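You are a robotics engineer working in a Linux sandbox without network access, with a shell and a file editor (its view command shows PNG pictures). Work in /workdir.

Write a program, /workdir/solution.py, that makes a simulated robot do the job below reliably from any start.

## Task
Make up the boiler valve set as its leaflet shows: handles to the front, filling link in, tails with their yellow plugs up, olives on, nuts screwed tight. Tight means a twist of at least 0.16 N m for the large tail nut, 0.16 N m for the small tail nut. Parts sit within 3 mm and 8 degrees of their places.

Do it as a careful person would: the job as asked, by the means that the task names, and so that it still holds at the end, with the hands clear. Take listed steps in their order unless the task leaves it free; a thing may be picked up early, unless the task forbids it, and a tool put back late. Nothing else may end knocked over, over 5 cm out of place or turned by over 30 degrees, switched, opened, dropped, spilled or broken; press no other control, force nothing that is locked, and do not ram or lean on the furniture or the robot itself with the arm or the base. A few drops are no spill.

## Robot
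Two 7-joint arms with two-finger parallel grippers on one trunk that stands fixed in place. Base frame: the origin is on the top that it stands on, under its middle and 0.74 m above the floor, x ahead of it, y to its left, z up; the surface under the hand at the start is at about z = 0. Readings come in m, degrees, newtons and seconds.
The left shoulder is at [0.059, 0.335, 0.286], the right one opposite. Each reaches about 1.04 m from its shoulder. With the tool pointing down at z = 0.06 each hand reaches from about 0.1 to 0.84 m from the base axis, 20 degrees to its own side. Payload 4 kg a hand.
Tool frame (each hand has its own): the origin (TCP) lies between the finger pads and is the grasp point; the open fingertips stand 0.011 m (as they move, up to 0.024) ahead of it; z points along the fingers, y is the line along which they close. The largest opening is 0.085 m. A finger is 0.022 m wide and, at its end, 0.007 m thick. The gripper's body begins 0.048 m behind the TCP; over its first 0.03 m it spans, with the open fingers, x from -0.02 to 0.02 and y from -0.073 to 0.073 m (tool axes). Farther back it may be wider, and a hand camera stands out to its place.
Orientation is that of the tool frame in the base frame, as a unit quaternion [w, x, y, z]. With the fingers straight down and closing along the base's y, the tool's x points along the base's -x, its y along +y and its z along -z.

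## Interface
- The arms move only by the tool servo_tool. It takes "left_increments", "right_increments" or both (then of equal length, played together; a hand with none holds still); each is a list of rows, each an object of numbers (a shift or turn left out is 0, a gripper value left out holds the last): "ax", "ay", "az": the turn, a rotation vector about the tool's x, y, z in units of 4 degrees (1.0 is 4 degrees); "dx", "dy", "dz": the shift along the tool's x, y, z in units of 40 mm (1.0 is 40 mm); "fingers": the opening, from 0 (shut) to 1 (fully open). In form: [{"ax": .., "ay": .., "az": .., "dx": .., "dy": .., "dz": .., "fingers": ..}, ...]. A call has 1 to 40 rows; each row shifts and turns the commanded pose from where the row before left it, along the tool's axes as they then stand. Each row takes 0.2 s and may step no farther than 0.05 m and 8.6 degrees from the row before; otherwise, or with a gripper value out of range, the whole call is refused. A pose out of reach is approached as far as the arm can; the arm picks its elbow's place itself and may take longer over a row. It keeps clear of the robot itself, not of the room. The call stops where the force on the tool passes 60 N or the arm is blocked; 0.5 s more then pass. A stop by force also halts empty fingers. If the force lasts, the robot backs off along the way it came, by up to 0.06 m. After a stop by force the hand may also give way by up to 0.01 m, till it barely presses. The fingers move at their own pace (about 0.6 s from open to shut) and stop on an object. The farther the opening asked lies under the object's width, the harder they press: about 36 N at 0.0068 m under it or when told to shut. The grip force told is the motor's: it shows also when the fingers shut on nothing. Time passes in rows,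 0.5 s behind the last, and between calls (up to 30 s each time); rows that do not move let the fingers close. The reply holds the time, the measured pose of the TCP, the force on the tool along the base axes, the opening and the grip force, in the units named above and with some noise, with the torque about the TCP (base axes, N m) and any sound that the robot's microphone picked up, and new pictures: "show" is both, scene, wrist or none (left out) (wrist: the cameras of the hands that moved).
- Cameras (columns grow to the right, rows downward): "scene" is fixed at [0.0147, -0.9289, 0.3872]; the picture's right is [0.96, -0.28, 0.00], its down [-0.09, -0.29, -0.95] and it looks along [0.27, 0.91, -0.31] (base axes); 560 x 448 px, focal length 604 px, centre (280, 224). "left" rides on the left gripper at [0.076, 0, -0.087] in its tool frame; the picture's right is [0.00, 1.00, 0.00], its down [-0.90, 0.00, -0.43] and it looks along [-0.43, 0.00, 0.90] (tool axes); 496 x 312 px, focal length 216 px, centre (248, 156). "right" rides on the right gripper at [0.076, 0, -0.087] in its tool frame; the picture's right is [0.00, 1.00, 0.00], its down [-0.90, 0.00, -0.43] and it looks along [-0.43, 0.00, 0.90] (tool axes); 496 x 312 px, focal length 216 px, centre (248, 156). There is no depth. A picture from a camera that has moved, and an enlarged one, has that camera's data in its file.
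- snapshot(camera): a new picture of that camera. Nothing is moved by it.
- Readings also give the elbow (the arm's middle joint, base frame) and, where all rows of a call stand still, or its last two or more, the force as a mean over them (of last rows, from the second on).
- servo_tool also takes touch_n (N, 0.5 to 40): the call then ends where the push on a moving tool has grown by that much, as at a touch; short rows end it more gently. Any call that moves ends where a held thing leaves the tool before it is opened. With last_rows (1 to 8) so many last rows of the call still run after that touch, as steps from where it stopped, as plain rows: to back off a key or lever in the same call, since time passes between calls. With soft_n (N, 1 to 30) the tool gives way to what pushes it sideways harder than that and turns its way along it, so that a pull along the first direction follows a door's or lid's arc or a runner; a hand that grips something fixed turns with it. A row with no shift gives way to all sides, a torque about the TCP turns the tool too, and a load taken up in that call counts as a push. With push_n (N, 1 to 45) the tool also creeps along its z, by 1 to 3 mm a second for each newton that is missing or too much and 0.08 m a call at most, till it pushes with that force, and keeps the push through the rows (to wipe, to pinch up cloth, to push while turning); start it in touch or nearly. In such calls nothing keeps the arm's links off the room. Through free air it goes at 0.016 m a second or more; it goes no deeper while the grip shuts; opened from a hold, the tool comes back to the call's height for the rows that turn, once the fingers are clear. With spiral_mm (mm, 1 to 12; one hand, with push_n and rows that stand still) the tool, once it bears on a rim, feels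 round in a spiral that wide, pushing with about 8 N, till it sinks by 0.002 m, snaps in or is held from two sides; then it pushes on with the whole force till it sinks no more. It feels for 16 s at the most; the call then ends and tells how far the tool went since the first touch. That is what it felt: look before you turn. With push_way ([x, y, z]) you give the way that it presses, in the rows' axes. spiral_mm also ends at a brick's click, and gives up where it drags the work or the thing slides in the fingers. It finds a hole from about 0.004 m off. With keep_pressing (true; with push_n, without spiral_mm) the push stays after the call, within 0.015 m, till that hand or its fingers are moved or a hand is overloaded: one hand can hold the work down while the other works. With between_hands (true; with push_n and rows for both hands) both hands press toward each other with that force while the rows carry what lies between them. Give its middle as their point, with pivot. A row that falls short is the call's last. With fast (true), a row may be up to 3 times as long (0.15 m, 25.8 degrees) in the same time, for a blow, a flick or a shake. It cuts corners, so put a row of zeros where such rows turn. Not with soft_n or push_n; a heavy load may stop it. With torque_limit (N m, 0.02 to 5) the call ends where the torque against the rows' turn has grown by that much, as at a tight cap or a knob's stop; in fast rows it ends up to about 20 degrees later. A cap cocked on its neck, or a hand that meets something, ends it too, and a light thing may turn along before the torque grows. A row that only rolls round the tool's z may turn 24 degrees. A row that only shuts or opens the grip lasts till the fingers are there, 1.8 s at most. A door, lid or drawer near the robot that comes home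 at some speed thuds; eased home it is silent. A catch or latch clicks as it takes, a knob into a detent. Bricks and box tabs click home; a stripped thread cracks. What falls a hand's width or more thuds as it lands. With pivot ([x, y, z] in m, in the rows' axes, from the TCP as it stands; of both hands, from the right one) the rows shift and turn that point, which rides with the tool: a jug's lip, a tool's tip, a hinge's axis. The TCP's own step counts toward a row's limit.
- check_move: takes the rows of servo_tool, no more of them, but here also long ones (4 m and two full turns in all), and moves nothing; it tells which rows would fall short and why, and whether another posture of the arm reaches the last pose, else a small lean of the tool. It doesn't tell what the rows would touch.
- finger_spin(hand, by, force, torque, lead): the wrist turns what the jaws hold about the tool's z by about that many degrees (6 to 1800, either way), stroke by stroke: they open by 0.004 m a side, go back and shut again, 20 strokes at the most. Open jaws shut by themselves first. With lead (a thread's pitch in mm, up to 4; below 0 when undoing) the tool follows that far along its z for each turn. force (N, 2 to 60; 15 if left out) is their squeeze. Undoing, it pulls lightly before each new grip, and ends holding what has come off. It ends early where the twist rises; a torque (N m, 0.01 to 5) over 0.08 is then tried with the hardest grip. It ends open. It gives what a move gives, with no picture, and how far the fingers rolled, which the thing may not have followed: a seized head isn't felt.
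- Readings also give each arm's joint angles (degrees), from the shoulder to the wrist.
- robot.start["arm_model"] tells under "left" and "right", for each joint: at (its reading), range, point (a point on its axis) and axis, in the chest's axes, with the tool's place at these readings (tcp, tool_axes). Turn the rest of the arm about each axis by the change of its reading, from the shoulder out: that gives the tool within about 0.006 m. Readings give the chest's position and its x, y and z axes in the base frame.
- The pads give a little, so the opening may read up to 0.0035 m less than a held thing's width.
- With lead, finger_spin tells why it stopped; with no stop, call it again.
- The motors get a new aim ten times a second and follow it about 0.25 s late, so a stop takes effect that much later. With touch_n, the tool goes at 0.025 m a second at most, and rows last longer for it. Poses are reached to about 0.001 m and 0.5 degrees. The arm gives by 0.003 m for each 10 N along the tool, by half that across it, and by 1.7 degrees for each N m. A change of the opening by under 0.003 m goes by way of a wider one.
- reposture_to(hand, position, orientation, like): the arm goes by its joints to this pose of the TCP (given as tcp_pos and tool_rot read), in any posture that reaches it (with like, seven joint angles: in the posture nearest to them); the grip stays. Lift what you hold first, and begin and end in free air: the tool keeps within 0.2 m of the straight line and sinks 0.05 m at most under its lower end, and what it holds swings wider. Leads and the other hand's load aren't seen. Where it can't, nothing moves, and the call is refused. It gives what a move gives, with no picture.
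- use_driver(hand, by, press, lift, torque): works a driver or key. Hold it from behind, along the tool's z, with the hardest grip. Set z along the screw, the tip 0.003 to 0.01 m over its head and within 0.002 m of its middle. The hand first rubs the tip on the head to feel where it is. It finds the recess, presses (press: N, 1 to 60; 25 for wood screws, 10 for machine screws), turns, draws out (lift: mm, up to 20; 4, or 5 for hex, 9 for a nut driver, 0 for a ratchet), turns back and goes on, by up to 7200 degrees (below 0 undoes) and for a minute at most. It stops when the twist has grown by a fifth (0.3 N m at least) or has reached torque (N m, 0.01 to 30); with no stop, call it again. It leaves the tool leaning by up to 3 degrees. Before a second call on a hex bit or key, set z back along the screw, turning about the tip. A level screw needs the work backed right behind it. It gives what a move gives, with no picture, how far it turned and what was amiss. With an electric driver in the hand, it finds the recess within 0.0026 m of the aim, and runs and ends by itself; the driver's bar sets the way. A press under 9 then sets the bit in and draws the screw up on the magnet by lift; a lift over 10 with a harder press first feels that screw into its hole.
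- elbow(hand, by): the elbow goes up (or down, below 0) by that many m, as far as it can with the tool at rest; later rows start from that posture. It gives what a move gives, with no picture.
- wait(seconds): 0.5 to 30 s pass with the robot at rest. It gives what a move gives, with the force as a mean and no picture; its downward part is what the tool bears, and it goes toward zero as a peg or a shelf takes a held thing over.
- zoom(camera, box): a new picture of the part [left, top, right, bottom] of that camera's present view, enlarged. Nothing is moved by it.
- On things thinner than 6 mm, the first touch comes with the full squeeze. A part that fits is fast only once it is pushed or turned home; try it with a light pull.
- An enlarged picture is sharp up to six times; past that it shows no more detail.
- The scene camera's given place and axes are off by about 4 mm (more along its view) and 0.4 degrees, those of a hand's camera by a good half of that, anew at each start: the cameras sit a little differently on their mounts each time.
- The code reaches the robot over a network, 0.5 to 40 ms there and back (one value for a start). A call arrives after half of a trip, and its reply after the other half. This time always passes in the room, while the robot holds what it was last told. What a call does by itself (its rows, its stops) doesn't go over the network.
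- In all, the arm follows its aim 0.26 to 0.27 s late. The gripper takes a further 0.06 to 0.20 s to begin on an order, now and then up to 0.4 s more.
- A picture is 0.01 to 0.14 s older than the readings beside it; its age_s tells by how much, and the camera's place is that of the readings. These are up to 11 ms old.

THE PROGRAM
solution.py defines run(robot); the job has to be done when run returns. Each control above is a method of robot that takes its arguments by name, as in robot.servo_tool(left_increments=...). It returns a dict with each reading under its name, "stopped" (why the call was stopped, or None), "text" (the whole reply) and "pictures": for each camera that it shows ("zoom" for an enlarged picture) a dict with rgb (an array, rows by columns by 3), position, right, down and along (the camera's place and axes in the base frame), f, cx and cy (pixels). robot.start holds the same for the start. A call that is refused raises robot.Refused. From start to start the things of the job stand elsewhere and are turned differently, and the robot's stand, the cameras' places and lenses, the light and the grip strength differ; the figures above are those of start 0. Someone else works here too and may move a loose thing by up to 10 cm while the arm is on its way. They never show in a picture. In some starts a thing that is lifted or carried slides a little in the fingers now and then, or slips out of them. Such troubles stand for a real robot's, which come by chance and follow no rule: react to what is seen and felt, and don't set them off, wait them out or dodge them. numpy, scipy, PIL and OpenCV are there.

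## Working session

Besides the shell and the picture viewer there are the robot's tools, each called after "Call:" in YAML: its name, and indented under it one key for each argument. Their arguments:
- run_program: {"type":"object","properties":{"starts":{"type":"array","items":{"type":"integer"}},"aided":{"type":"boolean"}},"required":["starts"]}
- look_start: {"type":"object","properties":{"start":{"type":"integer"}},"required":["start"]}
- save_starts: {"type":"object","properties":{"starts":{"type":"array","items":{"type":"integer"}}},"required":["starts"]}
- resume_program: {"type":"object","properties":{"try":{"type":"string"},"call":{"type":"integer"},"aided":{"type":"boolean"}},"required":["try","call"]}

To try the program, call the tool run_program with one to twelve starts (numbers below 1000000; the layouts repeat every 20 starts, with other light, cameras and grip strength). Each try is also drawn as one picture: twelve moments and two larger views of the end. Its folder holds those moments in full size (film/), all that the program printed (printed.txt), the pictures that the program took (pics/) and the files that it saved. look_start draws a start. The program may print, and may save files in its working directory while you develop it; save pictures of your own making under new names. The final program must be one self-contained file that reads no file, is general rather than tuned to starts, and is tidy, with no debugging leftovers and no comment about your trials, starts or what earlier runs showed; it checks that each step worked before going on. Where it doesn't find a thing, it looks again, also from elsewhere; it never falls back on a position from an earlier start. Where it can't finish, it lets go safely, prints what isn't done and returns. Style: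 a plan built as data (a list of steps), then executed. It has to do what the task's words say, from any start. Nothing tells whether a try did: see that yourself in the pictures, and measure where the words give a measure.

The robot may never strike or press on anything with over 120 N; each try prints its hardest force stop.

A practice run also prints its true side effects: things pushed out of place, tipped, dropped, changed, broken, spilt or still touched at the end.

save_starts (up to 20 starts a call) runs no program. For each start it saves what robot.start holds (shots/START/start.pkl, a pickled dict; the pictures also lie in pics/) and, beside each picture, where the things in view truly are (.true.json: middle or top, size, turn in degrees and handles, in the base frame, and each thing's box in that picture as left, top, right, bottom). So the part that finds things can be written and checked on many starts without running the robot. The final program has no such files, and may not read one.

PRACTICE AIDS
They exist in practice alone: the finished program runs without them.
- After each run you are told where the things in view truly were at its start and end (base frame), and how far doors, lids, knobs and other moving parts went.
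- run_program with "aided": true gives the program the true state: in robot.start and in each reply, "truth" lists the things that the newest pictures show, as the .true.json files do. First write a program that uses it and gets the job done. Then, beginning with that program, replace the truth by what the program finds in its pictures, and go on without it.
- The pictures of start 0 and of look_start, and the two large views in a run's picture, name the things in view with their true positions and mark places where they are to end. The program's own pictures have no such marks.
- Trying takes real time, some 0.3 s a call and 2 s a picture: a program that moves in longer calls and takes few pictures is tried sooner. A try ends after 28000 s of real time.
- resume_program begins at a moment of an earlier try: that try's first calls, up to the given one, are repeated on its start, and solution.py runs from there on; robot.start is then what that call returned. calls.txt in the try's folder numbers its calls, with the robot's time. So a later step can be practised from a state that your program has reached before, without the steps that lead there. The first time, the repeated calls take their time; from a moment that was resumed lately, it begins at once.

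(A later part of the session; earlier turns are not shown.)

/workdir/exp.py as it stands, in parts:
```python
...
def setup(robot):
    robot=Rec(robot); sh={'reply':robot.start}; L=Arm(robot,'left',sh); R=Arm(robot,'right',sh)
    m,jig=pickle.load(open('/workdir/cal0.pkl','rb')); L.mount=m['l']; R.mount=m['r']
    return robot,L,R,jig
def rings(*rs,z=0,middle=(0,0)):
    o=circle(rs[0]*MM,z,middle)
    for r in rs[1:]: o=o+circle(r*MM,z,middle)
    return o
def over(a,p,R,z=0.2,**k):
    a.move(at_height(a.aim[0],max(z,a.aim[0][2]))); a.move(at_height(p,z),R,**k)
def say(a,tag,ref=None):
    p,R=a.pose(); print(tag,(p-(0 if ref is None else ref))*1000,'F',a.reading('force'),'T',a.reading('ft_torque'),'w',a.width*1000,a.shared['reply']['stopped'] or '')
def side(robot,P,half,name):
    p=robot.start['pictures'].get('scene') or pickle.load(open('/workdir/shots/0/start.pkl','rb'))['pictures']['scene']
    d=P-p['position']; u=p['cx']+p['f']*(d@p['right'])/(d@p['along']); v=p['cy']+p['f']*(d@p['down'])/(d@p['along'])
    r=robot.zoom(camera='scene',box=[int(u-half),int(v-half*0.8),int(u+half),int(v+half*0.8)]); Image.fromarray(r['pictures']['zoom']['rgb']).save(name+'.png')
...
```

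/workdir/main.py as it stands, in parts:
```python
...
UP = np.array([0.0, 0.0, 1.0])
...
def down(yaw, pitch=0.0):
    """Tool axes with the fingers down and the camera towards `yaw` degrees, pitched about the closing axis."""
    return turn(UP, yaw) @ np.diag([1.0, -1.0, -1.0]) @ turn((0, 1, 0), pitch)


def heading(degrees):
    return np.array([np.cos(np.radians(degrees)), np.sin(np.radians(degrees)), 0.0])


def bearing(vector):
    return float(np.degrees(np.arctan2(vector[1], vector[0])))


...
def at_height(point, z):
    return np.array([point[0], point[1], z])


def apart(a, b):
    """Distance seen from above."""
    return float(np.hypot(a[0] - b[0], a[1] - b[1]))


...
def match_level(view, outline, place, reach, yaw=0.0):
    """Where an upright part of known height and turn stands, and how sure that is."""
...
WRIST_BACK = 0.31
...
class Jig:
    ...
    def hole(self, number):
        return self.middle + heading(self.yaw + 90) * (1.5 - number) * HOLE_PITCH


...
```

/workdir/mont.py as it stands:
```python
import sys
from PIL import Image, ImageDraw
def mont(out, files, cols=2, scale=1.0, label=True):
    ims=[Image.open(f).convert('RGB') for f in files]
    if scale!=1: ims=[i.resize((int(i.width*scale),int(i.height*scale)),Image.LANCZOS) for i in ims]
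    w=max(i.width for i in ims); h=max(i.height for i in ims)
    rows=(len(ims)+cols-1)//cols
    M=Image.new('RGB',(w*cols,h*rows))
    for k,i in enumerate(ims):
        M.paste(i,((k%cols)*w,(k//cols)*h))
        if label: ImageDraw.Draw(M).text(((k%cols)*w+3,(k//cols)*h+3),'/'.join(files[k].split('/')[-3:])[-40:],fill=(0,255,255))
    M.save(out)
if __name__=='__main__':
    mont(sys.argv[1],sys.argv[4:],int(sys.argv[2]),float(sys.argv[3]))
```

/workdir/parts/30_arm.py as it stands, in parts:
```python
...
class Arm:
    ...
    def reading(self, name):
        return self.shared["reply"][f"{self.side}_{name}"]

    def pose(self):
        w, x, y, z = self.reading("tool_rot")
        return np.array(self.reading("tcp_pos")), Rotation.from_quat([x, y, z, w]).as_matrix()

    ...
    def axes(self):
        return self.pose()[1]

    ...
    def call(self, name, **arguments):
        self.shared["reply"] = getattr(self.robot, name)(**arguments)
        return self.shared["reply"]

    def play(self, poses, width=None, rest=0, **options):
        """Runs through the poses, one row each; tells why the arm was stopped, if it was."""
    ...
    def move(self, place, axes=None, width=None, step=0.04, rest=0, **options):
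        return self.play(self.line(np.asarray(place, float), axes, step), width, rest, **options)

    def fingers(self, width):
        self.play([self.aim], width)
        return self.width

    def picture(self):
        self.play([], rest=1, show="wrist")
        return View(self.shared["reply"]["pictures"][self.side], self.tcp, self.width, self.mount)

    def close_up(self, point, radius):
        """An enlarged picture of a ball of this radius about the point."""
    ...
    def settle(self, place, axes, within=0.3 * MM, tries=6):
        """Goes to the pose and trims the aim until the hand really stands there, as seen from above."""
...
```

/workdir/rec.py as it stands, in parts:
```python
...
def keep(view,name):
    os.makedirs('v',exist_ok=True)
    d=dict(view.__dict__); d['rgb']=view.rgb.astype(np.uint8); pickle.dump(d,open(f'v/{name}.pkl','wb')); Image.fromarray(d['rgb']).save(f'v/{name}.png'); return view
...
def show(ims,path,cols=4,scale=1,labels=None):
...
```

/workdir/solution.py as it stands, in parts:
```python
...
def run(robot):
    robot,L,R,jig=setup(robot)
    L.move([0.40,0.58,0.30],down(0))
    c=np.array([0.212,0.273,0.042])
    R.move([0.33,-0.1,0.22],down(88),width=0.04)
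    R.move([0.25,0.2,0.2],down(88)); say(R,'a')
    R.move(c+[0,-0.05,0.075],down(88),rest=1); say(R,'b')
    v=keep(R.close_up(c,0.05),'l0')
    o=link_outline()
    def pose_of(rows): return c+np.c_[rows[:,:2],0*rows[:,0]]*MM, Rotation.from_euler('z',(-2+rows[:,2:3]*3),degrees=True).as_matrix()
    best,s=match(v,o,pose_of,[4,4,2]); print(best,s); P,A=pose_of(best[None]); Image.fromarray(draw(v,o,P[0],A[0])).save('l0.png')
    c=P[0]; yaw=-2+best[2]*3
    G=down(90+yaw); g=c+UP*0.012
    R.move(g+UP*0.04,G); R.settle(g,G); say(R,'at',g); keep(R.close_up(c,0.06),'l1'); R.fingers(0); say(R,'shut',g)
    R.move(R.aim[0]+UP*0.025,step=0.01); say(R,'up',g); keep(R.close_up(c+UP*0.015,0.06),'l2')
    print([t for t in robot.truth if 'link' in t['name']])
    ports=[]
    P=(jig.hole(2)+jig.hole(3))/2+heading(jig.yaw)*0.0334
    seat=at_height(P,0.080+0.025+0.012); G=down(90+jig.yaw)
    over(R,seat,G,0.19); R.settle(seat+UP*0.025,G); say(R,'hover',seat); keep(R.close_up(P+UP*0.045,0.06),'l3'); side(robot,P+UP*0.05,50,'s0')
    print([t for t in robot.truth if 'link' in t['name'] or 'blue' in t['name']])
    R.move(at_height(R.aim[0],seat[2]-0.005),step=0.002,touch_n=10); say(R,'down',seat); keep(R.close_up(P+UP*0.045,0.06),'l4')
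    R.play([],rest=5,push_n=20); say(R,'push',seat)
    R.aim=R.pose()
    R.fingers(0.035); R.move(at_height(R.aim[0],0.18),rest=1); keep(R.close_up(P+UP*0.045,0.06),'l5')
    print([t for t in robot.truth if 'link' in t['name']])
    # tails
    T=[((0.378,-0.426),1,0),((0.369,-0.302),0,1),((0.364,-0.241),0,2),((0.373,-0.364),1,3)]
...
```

View /workdir/runs/011_start0/film.png

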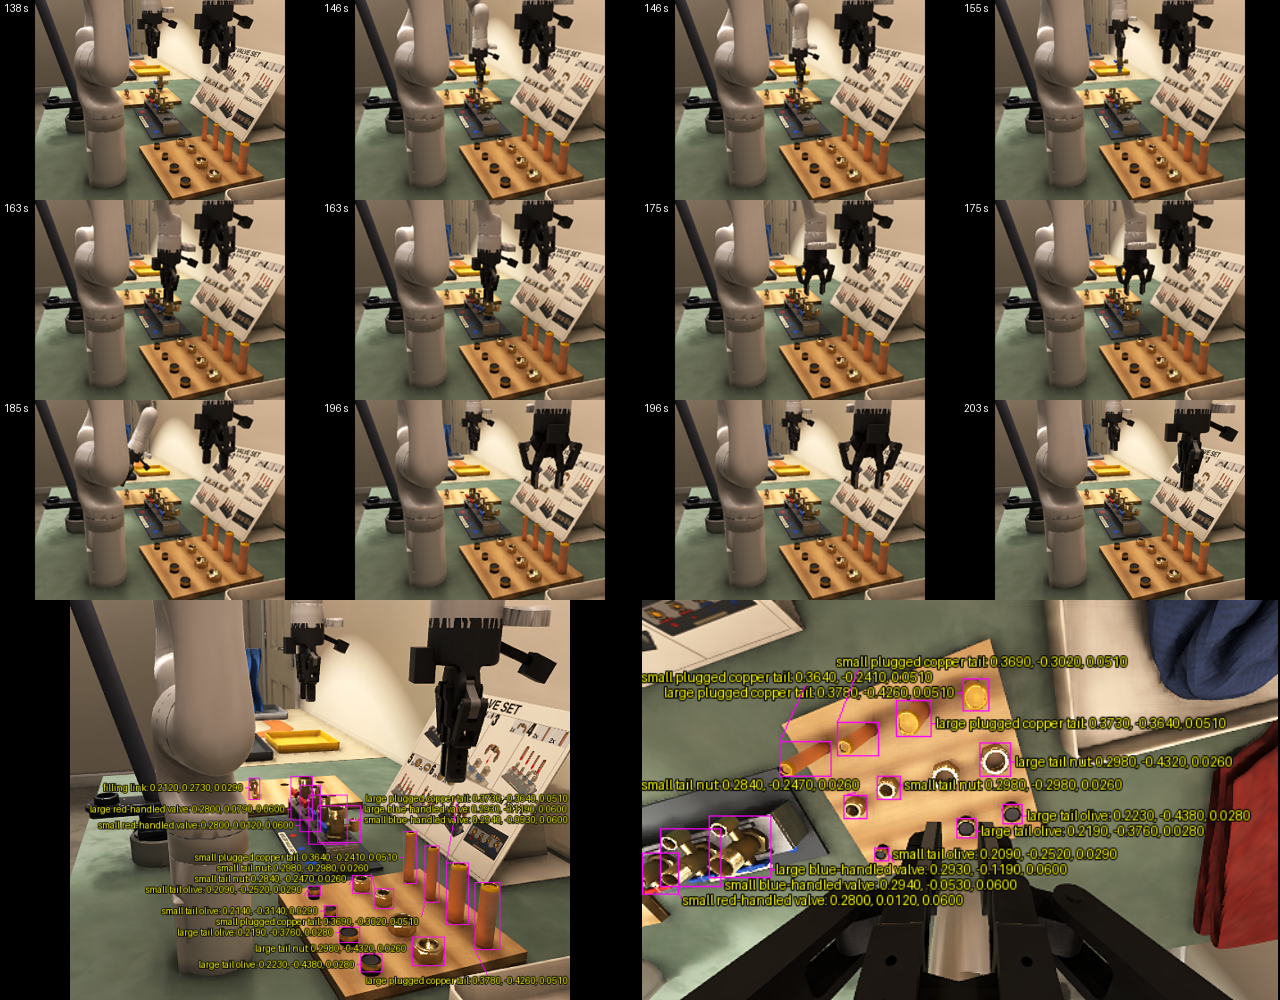

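```bash
cd /workdir && python3 - <<'EOF'
s=open('/workdir/solution.py').read()
s=s.replace("    L.move([0.40,0.58,0.30],down(0))\n","    L.move(at_height(L.aim[0],0.22)); L.move([0.40,0.58,0.30],down(0)); R.move([0.33,-0.1,0.25],down(130))\n")
s=s.replace("""    P=(jig.hole(2)+jig.hole(3))/2+heading(jig.yaw)*0.0334
    seat=at_height(P,0.080+0.025+0.012); G=down(90+jig.yaw)
""","""    seat=at_height(PP,0.080+0.025+0.012); G=down(90+pyaw); P=PP
""")
s=s.replace("""    R.move([0.25,0.2,0.2],down(88))""","""    P=(jig.hole(2)+jig.hole(3))/2+heading(jig.yaw)*0.0334; ports=[]
    for n in (2,3):
        p=at_height(jig.hole(n)+heading(jig.yaw)*0.0334,0.080)
        R.move(p+[0,-0.05,0.08],down(90),rest=1); p,s=match_level(keep(R.close_up(p,0.03),f'port{n}'),rings(7.05,8.4),p,0.004); print('port',p*1000,s); ports.append(p)
        if s<0.3: return
    PP=(ports[0]+ports[1])/2; pyaw=bearing(ports[0]-ports[1])-90; print(apart(*ports),pyaw)
    R.move([0.25,0.2,0.2],down(88))""")
open('/workdir/solution.py','w').write(s)
EOF
sed -n 157,162p runs/011_start0/calls.txt
```

```text
157 162.6 s servo_tool
158 163.4 s servo_tool
159 165.6 s servo_tool
160 166.8 s servo_tool
161 167.7 s servo_tool
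162 168.9 s servo_tool
```

Call:
resume_program:
  try: "011_start0"
  call: 160
  aided: true

```text
start 0: the program ran to its end; ended at 362 s after 175 calls; force stops 0; side effects: none; picture: runs/014_start0/film.png
truly, at the start (base frame, m): large red-handled valve middle [0.294, 0.33, 0.049], turned -92.0 degrees; large plugged copper tail middle [0.378, -0.426, 0.051], turned -86.0 degrees; large tail olive middle [0.223, -0.438, 0.028], turned -86.0 degrees; small red-handled valve middle [0.29, 0.215, 0.049], turned -92.0 degrees; small plugged copper tail middle [0.364, -0.241, 0.051], turned -86.0 degrees; small tail olive middle [0.209, -0.252, 0.029], turned -86.0 degrees; small blue-handled valve middle [0.394, 0.212, 0.049], turned -92.0 degrees; small plugged copper tail middle [0.369, -0.302, 0.051], turned -86.0 degrees; small tail olive middle [0.214, -0.314, 0.029], turned -86.0 degrees; large blue-handled valve middle [0.397, 0.327, 0.049], turned -92.0 degrees; large plugged copper tail middle [0.373, -0.364, 0.051], turned -86.0 degrees; large tail olive middle [0.219, -0.376, 0.028], turned -86.0 degrees; filling link middle [0.212, 0.273, 0.029], turned -92.0 degrees; large tail nut middle [0.298, -0.432, 0.026], turned -86.0 degrees; small tail nut middle [0.284, -0.247, 0.026], turned -86.0 degrees; small tail nut middle [0.298, -0.298, 0.026], turned 77.0 degrees
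truly, at the end (base frame, m): large red-handled valve middle [0.28, 0.079, 0.06], turned -90.0 degrees; large plugged copper tail middle [0.286, 0.079, 0.135], turned -86.0 degrees; large tail olive middle [0.223, -0.438, 0.028], turned -86.0 degrees; small red-handled valve middle [0.28, 0.012, 0.06], turned -90.0 degrees; small plugged copper tail middle [0.285, -0.053, 0.135], turned -86.0 degrees; small tail olive middle [0.209, -0.252, 0.029], turned -86.0 degrees; small blue-handled valve middle [0.293, -0.053, 0.06], turned -90.0 degrees; small plugged copper tail middle [0.286, 0.012, 0.135], turned -86.0 degrees; small tail olive middle [0.214, -0.314, 0.029], turned -86.0 degrees; large blue-handled valve middle [0.292, -0.119, 0.06], turned -89.0 degrees; large plugged copper tail middle [0.285, -0.119, 0.135], turned -86.0 degrees; large tail olive middle [0.219, -0.376, 0.028], turned -86.0 degrees; filling link middle [0.319, -0.085, 0.092], turned -90.0 degrees; large tail nut middle [0.298, -0.432, 0.026], turned -86.0 degrees; small tail nut middle [0.284, -0.247, 0.026], turned -86.0 degrees; small tail nut middle [0.298, -0.298, 0.026], turned 77.0 degrees
0, -0.3, -0.5] T [-0.01, -0.01, 0.01] w 15.0 
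hover [-0.18 -0.02  3.5 ] F [-0.2, -0.3, -0.1] T [-0.02, 0.03, 0.02] w 15.0 
down [ -0.58  -0.02 -14.1 ] F [-0.4, -0.3, 0.4] T [0.01, 0.05, -0.04] w 15.0 stopped in row 9 (right hand): the force on the tool changed by as much as was asked; the commanded pose now lies on the row's line, as far along as the tool got
push [  0.22   0.48 -14.4 ] F [-2.6, -3.3, 20.1] T [-0.17, 0.14, -0.01] w 15.0 
valve 2 [285.18 -53.13 103.3 ] 0.7147680877057306
tail 2 [ 363.62 -240.55   97.  ] 0.6123660453346671
at [-0.02 -0.05  0.1 ] F [0.3, 0.1, 0.3] T [-0.02, 0.03, 0.01] w 45.6 
shut [ 0.38 -0.25  0.1 ] F [0.7, 0.0, 0.6] T [-0.01, -0.04, -0.03] w 14.6 
up [ 1.08  0.05 -0.1 ] F [0.9, -0.7, 0.0] T [-0.01, 0.01, 0.01] w 14.6 
hover [0.19 0.33 3.4 ] F [-0.3, -0.6, 0.1] T [-0.03, -0.01, -0.01] w 14.6 
down [ -0.11   0.13 -14.3 ] F [-0.4, -0.2, 1.1] T [-0.01, 0.04, -0.02] w 14.6 stopped in row 9 (right hand): the force on the tool changed by as much as was asked; the commanded pose now lies on the row's line, as far along as the tool got
push [  0.39   0.43 -14.6 ] F [-2.3, -1.9, 18.7] T [-0.18, 0.14, 0.0] w 14.6 
valve 3 [ 284.92 -119.33  103.3 ] 0.7197627327510683
tail 3 [ 372.96 -364.15   97.  ] 0.5563679081294455
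at [-0.36 -0.05  0.2 ] F [0.6, 0.0, 0.7] T [0.0, 0.0, -0.02] w 45.8 
shut [-0.46 -0.05  0.1 ] F [-1.0, 0.3, -0.5] T [0.05, 0.0, 0.01] w 21.7 
up [-0.46  0.15 -0.1 ] F [0.4, 0.2, 0.3] T [-0.02, 0.01, 0.0] w 21.7 
hover [0.02 0.23 4.5 ] F [-0.3, 0.1, 0.1] T [-0.02, -0.01, 0.01] w 21.7 
down [ -0.08   0.03 -14.4 ] F [-0.2, -0.5, -0.3] T [-0.03, 0.01, -0.02] w 21.7 stopped in row 9 (right hand): the force on the tool changed by as much as was asked; the commanded pose now lies on the row's line, as far along as the tool got
push [  0.42   0.43 -14.6 ] F [-3.2, -2.3, 19.4] T [-0.18, 0.16, 0.01] w 21.7 
[{'name': 'large plugged copper tail', 'centre': [0.286, 0.079, 0.135], 'size': [0.022, 0.022, 0.092], 'yaw': -86.0, 'tilt': 0, 'foot_top_z': [0.089, 0.181]}, {'name': 'small plugged copper tail', 'centre': [0.285, -0.053, 0.135], 'size': [0.015, 0.015, 0.092], 'yaw': -86.0, 'tilt': 0, 'foot_top_z': [0.089, 0.181]}, {'name': 'small plugged copper tail', 'centre': [0.286, 0.012, 0.135], 'size': [0.015, 0.015, 0.092], 'yaw': -86.0, 'tilt': 0, 'foot_top_z': [0.089, 0.181]}, {'name': 'large plugged copper tail', 'centre': [0.285, -0.119, 0.135], 'size': [0.022, 0.022, 0.092], 'yaw': -86.0, 'tilt': 0, 'foot_top_z': [0.089, 0.181]}]
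```

```bash
cd /workdir/runs/014_start0 && head -15 printed.txt | cut -c1-250; tail -2 calls.txt; python3 /workdir/mont.py /workdir/tmp/m.png 3 0.8 v/l3.png v/l4.png v/l5.png v/h0.png v/h1.png v/end.png
```

```text
port [318.15 -53.34  80.  ] 0.5755734387817647
port [ 318.05 -119.86   80.  ] 0.5859332278430187
0.06652505904586048 -0.08447329031147888
a [250.7 199.9 200.9] F [0.3, 0.9, -0.3] T [-0.01, 0.01, 0.01] w 40.4 
b [213.1 222.9 116.7] F [-0.2, 0.2, -0.6] T [-0.01, 0.0, -0.01] w 40.4 
[0.37 0.11 0.09] 0.40137775960854694
at [-0.17 -0.31  0.4 ] F [0.7, 0.1, -0.2] T [0.0, -0.02, -0.02] w 40.4 
shut [-0.17 -0.31  0.4 ] F [-0.4, -0.6, -0.1] T [0.01, -0.03, 0.03] w 19.400000000000002 
up [-0.27  0.09 24.6 ] F [-0.3, -0.6, -1.3] T [0.0, 0.03, 0.0] w 19.3 
[{'name': 'filling link', 'centre': [0.212, 0.274, 0.053], 'size': [0.081, 0.02, 0.046], 'yaw': -92.0, 'tilt': 0, 'foot_top_z': [0.03, 0.075]}]
hover [-0.4  0.8 24.9] F [0.2, 0.7, -0.6] T [0.0, -0.02, 0.0] w 19.3 
[{'name': 'small blue-handled valve', 'centre': [0.294, -0.053, 0.06], 'size': [0.038, 0.067, 0.087], 'yaw': -90.0, 'tilt': 0, 'foot_top_z': [0.016, 0.103]}, {'name': 'large blue-handled valve', 'centre': [0.293, -0.12, 0.06], 'size': [0.041, 0.069, 
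down [0.6 0.6 0.3] F [-0.1, -0.4, -0.1] T [-0.01, -0.01, 0.0] w 19.3 stopped in row 15 (right hand): the force on the tool changed by as much as was asked; the commanded pose now lies on the row's line, as far along as the tool got
push [ 5.5  1.  -3. ] F [6.0, -3.2, 16.4] T [-0.11, -0.2, 0.09] w 19.3 
[{'name': 'filling link', 'centre': [0.319, -0.085, 0.092], 'size': [0.081, 0.02, 0.046], 'yaw': -90.0, 'tilt': 0, 'foot_top_z': [0.069, 0.115]}]
334 360.6 s servo_tool
335 361.6 s servo_tool
```

View /workdir/tmp/m.png

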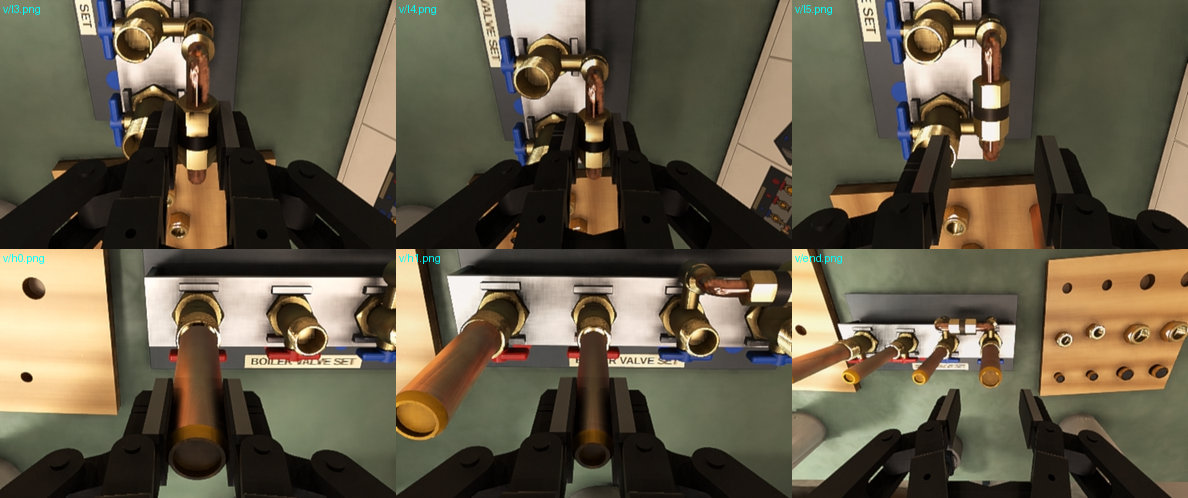

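```bash
cd /workdir && cat >> exp.py <<'EOF'
def lean_for(a,p,yaw,least=0.268):
    for pitch in range(0,-50,-2):
        if np.linalg.norm(p-down(yaw,pitch)[:,2]*(WRIST_BACK+0.02)-a.shoulder)>least: return pitch
def tru(robot,*names):
    for t in robot.truth:
        if any(n in t['name'] for n in names): print('   ',t['name'],t['centre'],t['yaw'],t['tilt'],t['foot_top_z'])
EOF
cat > solution.py <<'EOF'
import sys; sys.path.insert(0,'/workdir')
from exp import *
def run(robot):
    robot,L,R,jig=setup(robot)
    O=[((0.223,-0.438),1,0),((0.214,-0.314),0,1),((0.209,-0.252),0,2),((0.219,-0.376),1,3)]
    for xy,large,n in O:
        top=at_height(jig.hole(n),0.181); G=down(0)
        over(R,top,G,0.25,width=0.045); R.move(top+UP*0.035,rest=1)
        top,s=match_level(keep(R.close_up(top,0.03),f'tt{n}'),rings(7.95,9.2) if large else rings(4.45,5.7),top,0.004); print('tailtop',n,top*1000,s)
        if s<0.3: return
        c=np.r_[xy,0.032]; o=rings(11.2,11.95) if large else rings(7.7,8.45)
        yaw=4; pitch=lean_for(R,c,yaw); G=down(yaw,pitch); print(pitch)
        over(R,c,G,0.25,width=0.04); R.move(c+UP*0.04,rest=1)
        c,s=match_level(keep(R.close_up(c,0.03),f'pick{n}'),o,c,0.004); print('olive',n,c*1000,s)
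        mid=c-UP*0.0035; rel=np.array([0,0,0.024-0.005]); g=mid-G@rel
        R.settle(g,G); say(R,'at',g); R.fingers(0); say(R,'shut',g)
        p,A=R.pose(); rel=A.T@(mid-p); rel[1]=0
        R.move(R.aim[0]+UP*0.02,step=0.01); say(R,'up',g+UP*0.02); keep(R.close_up(mid+UP*0.02,0.03),f'held{n}')
        if n==0: side(robot,mid+UP*0.01,45,'s0')
        G=down(0,pitch); seat=top+UP*0.0035-G@rel
        over(R,seat,G,0.25); R.settle(seat+UP*0.004,G); say(R,'hover',seat); keep(R.close_up(top,0.03),f'h{n}')
        st=R.move(at_height(R.aim[0],seat[2]-0.012),step=0.003,touch_n=6); say(R,'on',seat)
        if not st:
            st=R.move(at_height(R.aim[0],seat[2]-0.080),step=0.005,touch_n=6); say(R,'down',seat)
        if n==3: side(robot,top-UP*0.04,60,'s1')
        R.fingers(0.04); R.move(at_height(R.aim[0],0.25),rest=1); keep(R.picture(),f'e{n}'); tru(robot,'olive')
    side(robot,top-UP*0.07,45,'s2')
    G=down(0); R.move(top+UP*0.04,G,width=0.036); R.settle(top-UP*0.03,G); R.move(top-UP*0.08,step=0.003,touch_n=4); say(R,'palm',top); side(robot,top-UP*0.04,60,'s3')
    R.move(at_height(R.aim[0],0.25),rest=1)
EOF
```

```text
(no output)
```

Call:
resume_program:
  try: "014_start0"
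  call: 335
  aided: true

```text
start 0: the program ran to its end; ended at 524 s after 157 calls; force stops 0; side effects: none; picture: runs/015_start0/film.png
truly, at the start (base frame, m): large red-handled valve middle [0.294, 0.33, 0.049], turned -92.0 degrees; large plugged copper tail middle [0.378, -0.426, 0.051], turned -86.0 degrees; large tail olive middle [0.223, -0.438, 0.028], turned -86.0 degrees; small red-handled valve middle [0.29, 0.215, 0.049], turned -92.0 degrees; small plugged copper tail middle [0.364, -0.241, 0.051], turned -86.0 degrees; small tail olive middle [0.209, -0.252, 0.029], turned -86.0 degrees; small blue-handled valve middle [0.394, 0.212, 0.049], turned -92.0 degrees; small plugged copper tail middle [0.369, -0.302, 0.051], turned -86.0 degrees; small tail olive middle [0.214, -0.314, 0.029], turned -86.0 degrees; large blue-handled valve middle [0.397, 0.327, 0.049], turned -92.0 degrees; large plugged copper tail middle [0.373, -0.364, 0.051], turned -86.0 degrees; large tail olive middle [0.219, -0.376, 0.028], turned -86.0 degrees; filling link middle [0.212, 0.273, 0.029], turned -92.0 degrees; large tail nut middle [0.298, -0.432, 0.026], turned -86.0 degrees; small tail nut middle [0.284, -0.247, 0.026], turned -86.0 degrees; small tail nut middle [0.298, -0.298, 0.026], turned 77.0 degrees
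truly, at the end (base frame, m): large red-handled valve middle [0.28, 0.079, 0.06], turned -90.0 degrees; large plugged copper tail middle [0.285, 0.079, 0.135], turned -87.0 degrees; large tail olive middle [0.285, 0.08, 0.107], turned -89.0 degrees; small red-handled valve middle [0.28, 0.012, 0.06], turned -90.0 degrees; small plugged copper tail middle [0.285, -0.053, 0.135], turned -86.0 degrees; small tail olive middle [0.285, -0.053, 0.107], turned -90.0 degrees; small blue-handled valve middle [0.293, -0.053, 0.06], turned -90.0 degrees; small plugged copper tail middle [0.286, 0.012, 0.135], turned -86.0 degrees; small tail olive middle [0.286, 0.012, 0.107], turned -91.0 degrees; large blue-handled valve middle [0.292, -0.119, 0.06], turned -89.0 degrees; large plugged copper tail middle [0.285, -0.119, 0.135], turned -85.0 degrees; large tail olive middle [0.285, -0.119, 0.107], turned -90.0 degrees; filling link middle [0.319, -0.085, 0.092], turned -90.0 degrees; large tail nut middle [0.299, -0.431, 0.026], turned -86.0 degrees; small tail nut middle [0.289, -0.247, 0.026], turned -86.0 degrees; small tail nut middle [0.302, -0.297, 0.026], turned 77.0 degrees
0.08, 0.107] -89.0 0 [0.103, 0.11]
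    small tail olive [0.21, -0.252, 0.029] -86.0 0 [0.025, 0.032]
    small tail olive [0.286, 0.012, 0.107] -91.0 0 [0.103, 0.11]
    large tail olive [0.217, -0.375, 0.028] -86.0 0 [0.025, 0.032]
tailtop 2 [285.2  -52.83 181.  ] 0.6129436387144876
-18
olive 2 [ 209.37 -252.11   32.  ] 0.7412657979137028
at [-1.03 -0.2  -0.27] F [0.3, 0.0, -0.5] T [0.0, 0.0, -0.02] w 39.5 
shut [-0.63  0.7  -0.37] F [-0.4, 0.6, 0.5] T [-0.01, 0.0, 0.03] w 17.7 
up [-0.33  0.4  -0.07] F [0.3, -0.9, -0.7] T [-0.03, -0.02, 0.03] w 17.7 
hover [ 0.19 -0.47  3.5 ] F [-0.2, -0.3, -0.1] T [0.01, 0.01, 0.0] w 17.7 
on [  0.09   0.23 -12.  ] F [-0.5, 0.9, -1.2] T [-0.02, 0.02, -0.02] w 17.7 
down [  0.09  -0.27 -75.  ] F [0.5, 0.1, 0.9] T [-0.01, -0.04, -0.02] w 17.7 stopped in row 14 (right hand): the force on the tool changed by as much as was asked; the commanded pose now lies on the row's line, as far along as the tool got
    large tail olive [0.285, 0.08, 0.107] -89.0 0 [0.103, 0.11]
    small tail olive [0.285, -0.053, 0.107] -90.0 0 [0.103, 0.11]
    small tail olive [0.286, 0.012, 0.107] -91.0 0 [0.103, 0.11]
    large tail olive [0.217, -0.375, 0.028] -86.0 0 [0.025, 0.032]
tailtop 3 [ 285.42 -119.18  181.  ] 0.5845074065616065
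-20
olive 3 [ 217.56 -375.34   32.  ] 0.6666309271288263
at [-0.44  0.19 -0.15] F [-0.2, 0.9, 0.2] T [0.0, -0.02, 0.0] w 39.6 
shut [-0.24 -0.11  0.15] F [1.1, -0.4, -0.7] T [0.0, 0.0, -0.01] w 24.400000000000002 
up [-0.24  0.49  1.75] F [-0.2, 0.3, 0.8] T [0.03, -0.06, 0.0] w 24.400000000000002 
hover [-0.39 -0.92  4.11] F [0.0, 0.2, 0.4] T [-0.04, 0.01, -0.01] w 24.400000000000002 
on [ -0.39  -0.72 -12.19] F [-0.7, -0.2, 0.5] T [-0.01, -0.03, 0.02] w 24.400000000000002 
down [ -0.29  -0.42 -75.39] F [-0.4, -0.3, 0.3] T [0.0, -0.06, 0.02] w 24.400000000000002 stopped in row 14 (right hand): the force on the tool changed by as much as was asked; the commanded pose now lies on the row's line, as far along as the tool got
    large tail olive [0.285, 0.08, 0.107] -89.0 0 [0.103, 0.11]
    small tail olive [0.285, -0.053, 0.107] -90.0 0 [0.103, 0.11]
    small tail olive [0.286, 0.012, 0.107] -91.0 0 [0.103, 0.11]
    large tail olive [0.285, -0.119, 0.107] -90.0 0 [0.103, 0.11]
palm [ -0.42   0.78 -48.1 ] F [-0.2, 0.5, 0.3] T [0.02, -0.01, -0.04] w 35.8 stopped in row 8 (right hand): the force on the tool changed by as much as was asked; the commanded pose now lies on the row's line, as far along as the tool got
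```

```bash
cd /workdir/runs/015_start0 && head -28 printed.txt | cut -c1-150 | grep -v "tail olive"; tail -1 calls.txt; python3 - <<'EOF'
import sys; sys.path.insert(0,'/workdir')
from rec import *
import cv2
ims=[cv2.resize(np.array(Image.open(f))[:,:,:3],(420,300)) for f in ['s0.png','v/pick0.png','v/held0.png','v/h0.png','s1.png','s2.png','s3.png','v/held1.png','v/e3.png']]
show(ims,'/workdir/tmp/m.png',3)
EOF
```

```text
tailtop 0 [285.57  79.34 181.  ] 0.5928180622706906
-16
olive 0 [ 223.41 -437.51   32.  ] 0.7365247202846794
at [-0.84  0.05  0.44] F [0.3, 0.8, -0.2] T [0.0, 0.01, -0.04] w 40.2 
shut [-0.74 -0.05  0.54] F [-0.5, -0.3, -0.2] T [-0.03, -0.01, 0.02] w 24.5 
up [-0.04  0.35  0.24] F [0.4, -0.3, 0.3] T [0.04, 0.0, -0.02] w 24.5 
hover [-0.71  0.66  4.01] F [0.0, 0.6, 0.5] T [-0.03, -0.01, 0.01] w 24.5 
on [ -0.31   0.06 -12.59] F [-0.4, 0.0, 0.1] T [-0.01, -0.02, 0.01] w 24.5 
down [ -1.01   0.16 -71.09] F [-0.2, -0.5, 0.6] T [0.0, 0.01, 0.02] w 24.5 stopped in row 14 (right hand): the force on the tool changed by as much as
tailtop 1 [285.37  12.2  181.  ] 0.6173636130805567
-20
olive 1 [ 212.57 -313.17   32.  ] 0.6846100435731245
at [ 0.04  0.02 -0.55] F [-0.1, -0.6, 1.9] T [0.0, 0.01, -0.02] w 39.699999999999996 
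shut [ 0.14 -0.28 -0.65] F [0.6, -2.7, -0.6] T [-0.08, -0.02, -0.02] w 17.6 
up [-0.16 -0.28 -0.05] F [-0.1, -0.3, 0.8] T [0.01, -0.02, -0.01] w 17.6 
hover [0.05 0.5  4.32] F [-0.1, -0.3, 0.3] T [0.02, 0.0, -0.01] w 17.6 
on [  0.35   0.6  -12.88] F [-0.6, 0.0, 0.0] T [0.02, 0.01, 0.02] w 17.6 
down [  0.75   0.   -74.78] F [-0.4, -0.3, 0.7] T [0.0, -0.01, 0.01] w 17.6 stopped in row 14 (right hand): the force on the tool changed by as much a
tailtop 2 [285.2  -52.83 181.  ] 0.6129436387144876
-18
492 524.3 s servo_tool
```

View /workdir/tmp/m.png

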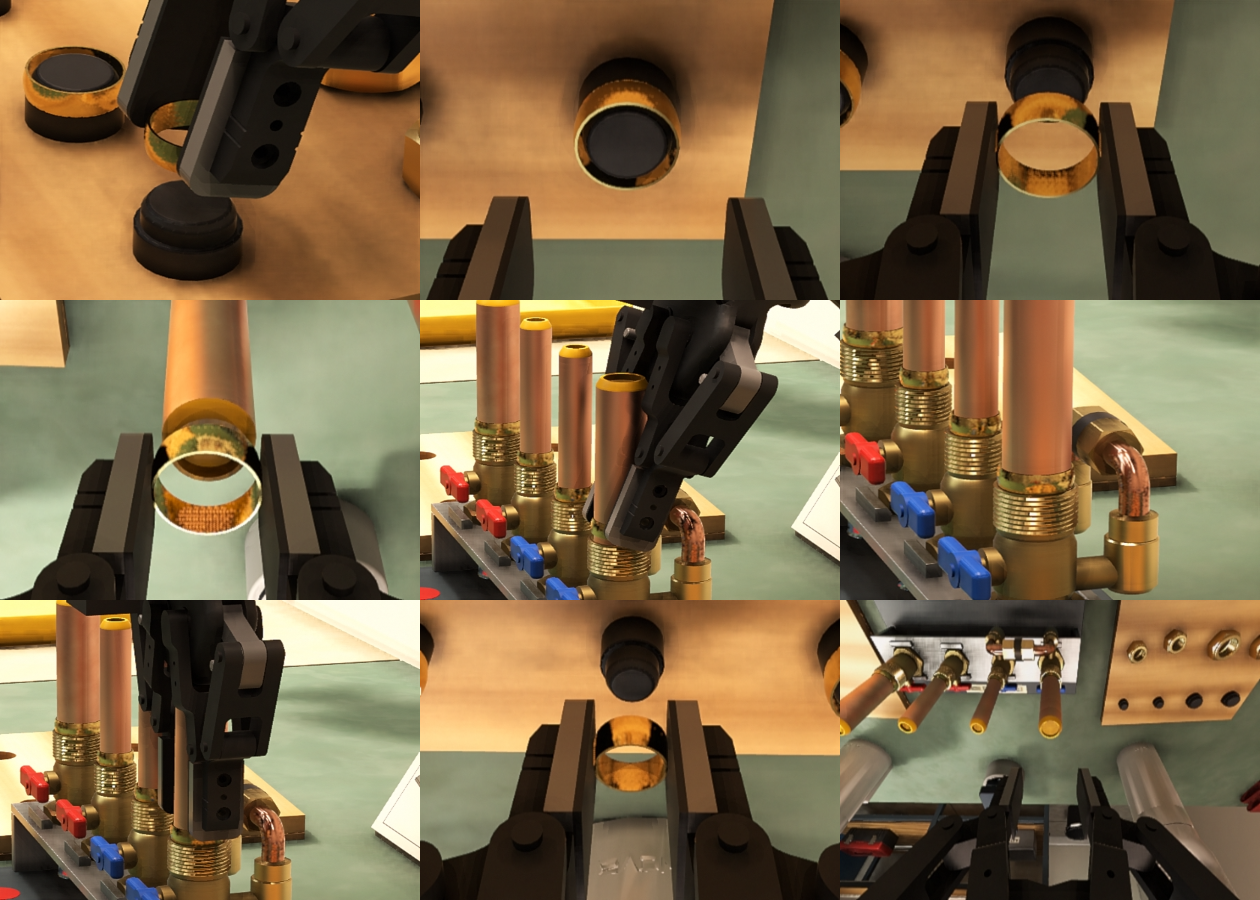

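```bash
cd /workdir && cat > solution.py <<'EOF'
import sys; sys.path.insert(0,'/workdir')
from exp import *
def run(robot):
    robot,L,R,jig=setup(robot)
    O=[((0.299,-0.431),1,0,-26)]
    for xy,large,n,yaw in O:
        top=at_height(jig.hole(n),0.181); G=down(0)
        over(R,top,G,0.25,width=0.055); R.move(top+UP*0.035,rest=1)
        top,s=match_level(keep(R.close_up(top,0.03),f'tt{n}'),rings(7.95,9.2) if large else rings(4.45,5.7),top,0.004); print('tailtop',n,top*1000,s)
        if s<0.3: return
        c=np.r_[xy,0.0355]; o=rings(11.55,14.35) if large else rings(8.1,10.4)
        pitch=lean_for(R,c,yaw,0.26); G=down(yaw,pitch); print(pitch)
        over(R,c,G,0.25,width=0.05); R.move(c+UP*0.04,rest=1)
        c,s=match_level(keep(R.close_up(c,0.03),f'pick{n}'),o,c,0.006); print('nut',n,c*1000,s)
        rel=np.array([0,0,0.0234-0.009]); g=c-G@rel
        R.settle(g,G); say(R,'at',g); R.fingers(0); say(R,'shut',g)
        p,A=R.pose(); rel=A.T@(c-p); rel[1]=0
        R.move(R.aim[0]+UP*0.02,step=0.01); say(R,'up',g+UP*0.02); keep(R.close_up(c+UP*0.02,0.03),f'held{n}'); side(robot,c+UP*0.01,45,'s0')
        G=down(30,pitch); seat=top+UP*0.0185-G@rel
        over(R,seat,G,0.26); R.settle(seat+UP*0.004,G); say(R,'hover',seat); keep(R.close_up(top,0.03),f'h{n}')
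        st=R.move(at_height(R.aim[0],seat[2]-0.09),step=0.004,touch_n=6); say(R,'down',seat); tru(robot,'large tail nut')
        side(robot,top-UP*0.065,45,'s1')
        for k in range(6):
            r=R.call('finger_spin',hand='right',by=180,force=15,torque=0.07,lead=1.5); R.aim=R.pose(); say(R,'spin',seat); print(r['text'][:400] if k==0 else {k:v for k,v in r.items() if not k.startswith(('left','right','chest')) and k not in ('text','truth','pictures')})
            R.picture(); tru(robot,'large tail nut')
            if k in (1,3): side(robot,top-UP*0.065,45,f's{k+1}')
        side(robot,top-UP*0.065,45,'s5')
EOF
```

```text
(no output)
```

Call:
resume_program:
  try: "015_start0"
  call: 492
  aided: true

```text
start 0: the program ran to its end; ended at 720 s after 49 calls; force stops 0; side effects: none; picture: runs/016_start0/film.png
truly, at the start (base frame, m): large red-handled valve middle [0.294, 0.33, 0.049], turned -92.0 degrees; large plugged copper tail middle [0.378, -0.426, 0.051], turned -86.0 degrees; large tail olive middle [0.223, -0.438, 0.028], turned -86.0 degrees; small red-handled valve middle [0.29, 0.215, 0.049], turned -92.0 degrees; small plugged copper tail middle [0.364, -0.241, 0.051], turned -86.0 degrees; small tail olive middle [0.209, -0.252, 0.029], turned -86.0 degrees; small blue-handled valve middle [0.394, 0.212, 0.049], turned -92.0 degrees; small plugged copper tail middle [0.369, -0.302, 0.051], turned -86.0 degrees; small tail olive middle [0.214, -0.314, 0.029], turned -86.0 degrees; large blue-handled valve middle [0.397, 0.327, 0.049], turned -92.0 degrees; large plugged copper tail middle [0.373, -0.364, 0.051], turned -86.0 degrees; large tail olive middle [0.219, -0.376, 0.028], turned -86.0 degrees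; filling link middle [0.212, 0.273, 0.029], turned -92.0 degrees; large tail nut middle [0.298, -0.432, 0.026], turned -86.0 degrees; small tail nut middle [0.284, -0.247, 0.026], turned -86.0 degrees; small tail nut middle [0.298, -0.298, 0.026], turned 77.0 degrees
truly, at the end (base frame, m): large red-handled valve middle [0.28, 0.079, 0.06], turned -92.0 degrees; large plugged copper tail middle [0.285, 0.079, 0.135], turned -144.0 degrees; small red-handled valve middle [0.28, 0.012, 0.06], turned -90.0 degrees; small plugged copper tail middle [0.285, -0.053, 0.135], turned -86.0 degrees; small tail olive middle [0.285, -0.053, 0.107], turned -90.0 degrees; small blue-handled valve middle [0.293, -0.053, 0.06], turned -90.0 degrees; small plugged copper tail middle [0.286, 0.012, 0.135], turned -87.0 degrees; small tail olive middle [0.286, 0.012, 0.107], turned -91.0 degrees; large blue-handled valve middle [0.292, -0.119, 0.06], turned -89.0 degrees; large plugged copper tail middle [0.285, -0.119, 0.135], turned -85.0 degrees; large tail olive middle [0.285, -0.119, 0.107], turned -90.0 degrees; filling link middle [0.319, -0.085, 0.092], turned -90.0 degrees; large tail nut middle [0.285, 0.079, 0.106], turned -37.0 degrees; small tail nut middle [0.289, -0.247, 0.026], turned -86.0 degrees; small tail nut middle [0.302, -0.297, 0.026], turned 77.0 degrees; large tail nut middle [0.298, -0.369, 0.026], turned -86.0 degrees
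tailtop 0 [285.04  79.38 181.  ] 0.681937854153748
0
nut 0 [ 298.66 -431.28   35.5 ] 0.8138674267787022
at [ 0.14  0.18 -0.4 ] F [0.0, -0.2, 0.6] T [0.0, 0.01, -0.01] w 49.6 
shut [ 0.14  0.18 -0.5 ] F [0.8, -0.2, 0.0] T [-0.01, -0.02, -0.03] w 32.099999999999994 
up [-0.36 -0.52 -0.2 ] F [-0.4, 0.1, -0.8] T [-0.02, -0.02, -0.01] w 32.099999999999994 
hover [ 0.83 -0.4   4.6 ] F [-0.1, -0.1, -0.5] T [-0.02, 0.03, 0.0] w 32.099999999999994 
down [  0.03  -0.4  -78.9 ] F [-0.6, -0.6, 0.5] T [0.03, 0.02, -0.03] w 32.099999999999994 stopped in row 23 (right hand): the force on the tool changed by as much as was asked; the commanded pose now lies on the row's line, as far along as the tool got
    large tail nut [0.285, 0.079, 0.111] -30.0 0 [0.102, 0.121]
spin [  0.13   0.5  -79.7 ] F [-0.4, 0.3, -0.5] T [-0.02, 0.01, 0.01] w 48.7 
time_s: 575.4
left_tcp_pos: [0.4005, 0.5779, 0.3003]
left_tool_rot: [-0.001, 1.0, 0.001, -0.001]
left_force: [-0.1, 0.2, 0.0]
left_mean force: [0.0, -0.02, 0.05]
left_ft_torque: [0.01, 0.03, -0.02]
left_width: 0.0453
left_gripper_force: 0.1
left_joint angles: [-24.1, 16.2, 16.1, 89.0, -4.5, 75.4, 40.7]
left_elbow: [0.1669, 0.3818, 0.6893]
right_tcp_pos: [0.2852, 0.0799, 0.1337]
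right_tool_rot: [0.
    large tail nut [0.285, 0.08, 0.11] 150.0 0 [0.101, 0.12]
spin [ -1.07  -0.3  -80.3 ] F [1.2, -0.8, -0.2] T [-0.03, 0.0, 0.02] w 48.7 
{'stopped': None, 'time_s': 606.1, 'fingers rolled': 180.0, 'strokes': 3}
    large tail nut [0.285, 0.079, 0.109] -30.0 0 [0.1, 0.119]
spin [  0.23   0.4  -80.3 ] F [-1.1, 0.3, 0.6] T [0.04, -0.01, 0.0] w 48.7 
{'stopped': None, 'time_s': 647.5, 'fingers rolled': 180.0, 'strokes': 5}
    large tail nut [0.285, 0.08, 0.109] 143.0 0 [0.099, 0.118]
spin [  1.03   0.3  -79.5 ] F [0.2, -0.5, 1.2] T [0.0, -0.02, -0.02] w 48.7 
{'stopped': None, 'time_s': 673.1, 'fingers rolled': 180.0, 'strokes': 3}
    large tail nut [0.285, 0.079, 0.108] -37.0 0 [0.098, 0.117]
spin [  1.03   0.2  -79.8 ] F [0.8, -0.2, -0.7] T [0.04, -0.02, 0.01] w 48.7 
{'stopped': None, 'time_s': 698.3, 'fingers rolled': 180.0, 'strokes': 3}
    large tail nut [0.285, 0.079, 0.107] 143.0 0 [0.098, 0.116]
spin [  1.13  -0.2  -79.8 ] F [-0.2, 0.7, 0.3] T [-0.02, 0.0, 0.02] w 48.9 
{'stopped': None, 'time_s': 719.5, 'fingers rolled': 180.0, 'strokes': 3}
    large tail nut [0.285, 0.079, 0.106] -37.0 0 [0.097, 0.115]
```

```bash
cd /workdir/runs/016_start0; tail -1 calls.txt; grep finger log.txt | cut -c1-300| sed 's/ q\[[^]]*\]//' | head -3; python3 - <<'EOF'
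import sys; sys.path.insert(0,'/workdir')
from rec import *
import cv2
ims=[cv2.resize(np.array(Image.open(f))[:,:,:3],(420,300)) for f in ['v/pick0.png','v/held0.png','v/h0.png','s0.png','s1.png','s5.png']]
show(ims,'/workdir/tmp/m.png',3)
EOF
```

```text
541 720.3 s zoom
#35 575.4 finger r n0 {'hand': 'right', 'by': 180, 'force': 15, 'torque': 0.07, 'lead': 1.5} p[285.2, 79.9, 133.7] F[-0.4, 0.3, -0.5] T[-0.02, 0.01, 0.01] w48.7 g0.0 J[96, 43, 58, 98, -40, 62, -175]  {'fingers rolled': 180.0, 'strokes': 2}
#37 606.1 finger r n0 {'hand': 'right', 'by': 180, 'force': 15, 'torque': 0.07, 'lead': 1.5} p[284.0, 79.1, 133.1] F[1.2, -0.8, -0.2] T[-0.03, 0.0, 0.02] w48.7 g0.1 J[82, 35, 33, 98, -22, 54, -131]  {'fingers rolled': 180.0, 'strokes': 3}
#40 647.5 finger r n0 {'hand': 'right', 'by': 180, 'force': 15, 'torque': 0.07, 'lead': 1.5} p[285.3, 79.8, 133.1] F[-1.1, 0.3, 0.6] T[0.04, -0.01, 0.0] w48.7 g0.0 J[72, 33, 18, 97, -13, 53, -86]  {'fingers rolled': 180.0, 'strokes': 5}
```

View /workdir/tmp/m.png

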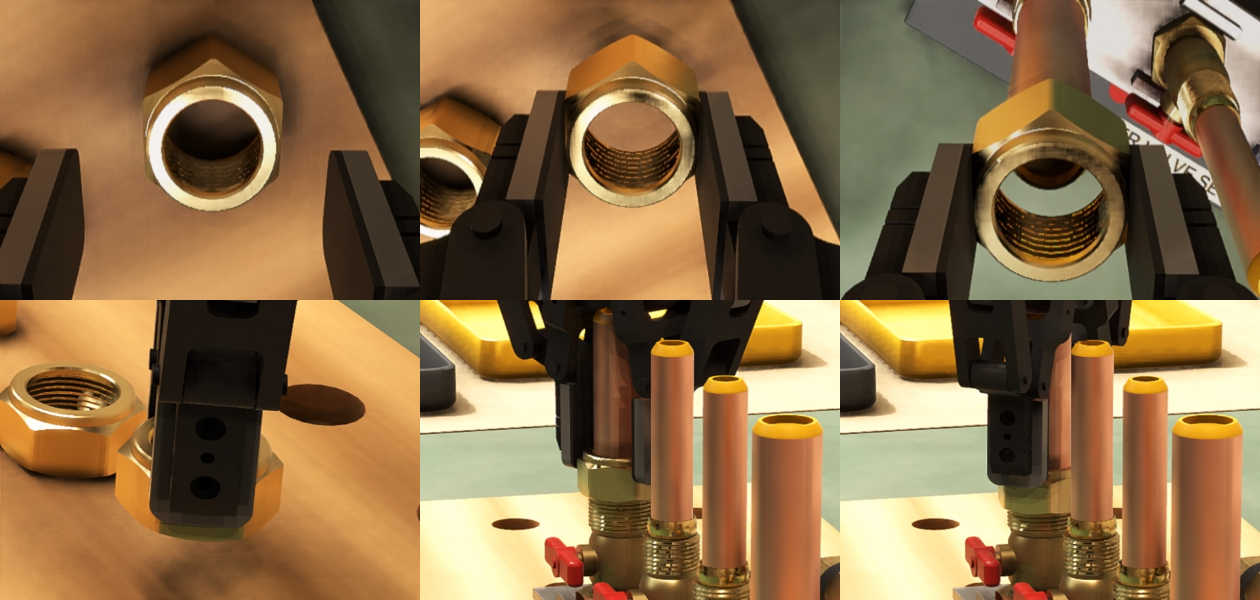

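```bash
cd /workdir && cat > solution.py <<'EOF'
import sys; sys.path.insert(0,'/workdir')
from exp import *
def run(robot):
    robot,L,R,jig=setup(robot)
    c=np.array([0.2851,0.0794,0.181-0.0475])
    R.move(c,down(23),width=0.046)
    done=False
    for k in range(5):
        R.move(c,down(83),width=0.046); R.settle(c,down(83)); R.fingers(0); R.play([],rest=3); say(R,'shut',c)
        p=R.aim[0]; out=[]
        for y in np.arange(73,-38,-10):
            R.play([(p,down(y))],rest=2); t=R.reading('ft_torque'); out.append((int(round(bearing(R.axes[:,0]))),t[2],round(R.width*1000,1)))
            if abs(t[2])>0.5 or R.width>0.034: done=True; break
        print(out); say(R,'end',c); R.picture(); tru(robot,'large tail nut','large red')
        R.fingers(0.046)
        if done: break
    side(robot,c-UP*0.02,45,'s5')
    R.move(at_height(c,0.25),rest=1); R.picture();  tru(robot,'large')
EOF
```

```text
(no output)
```

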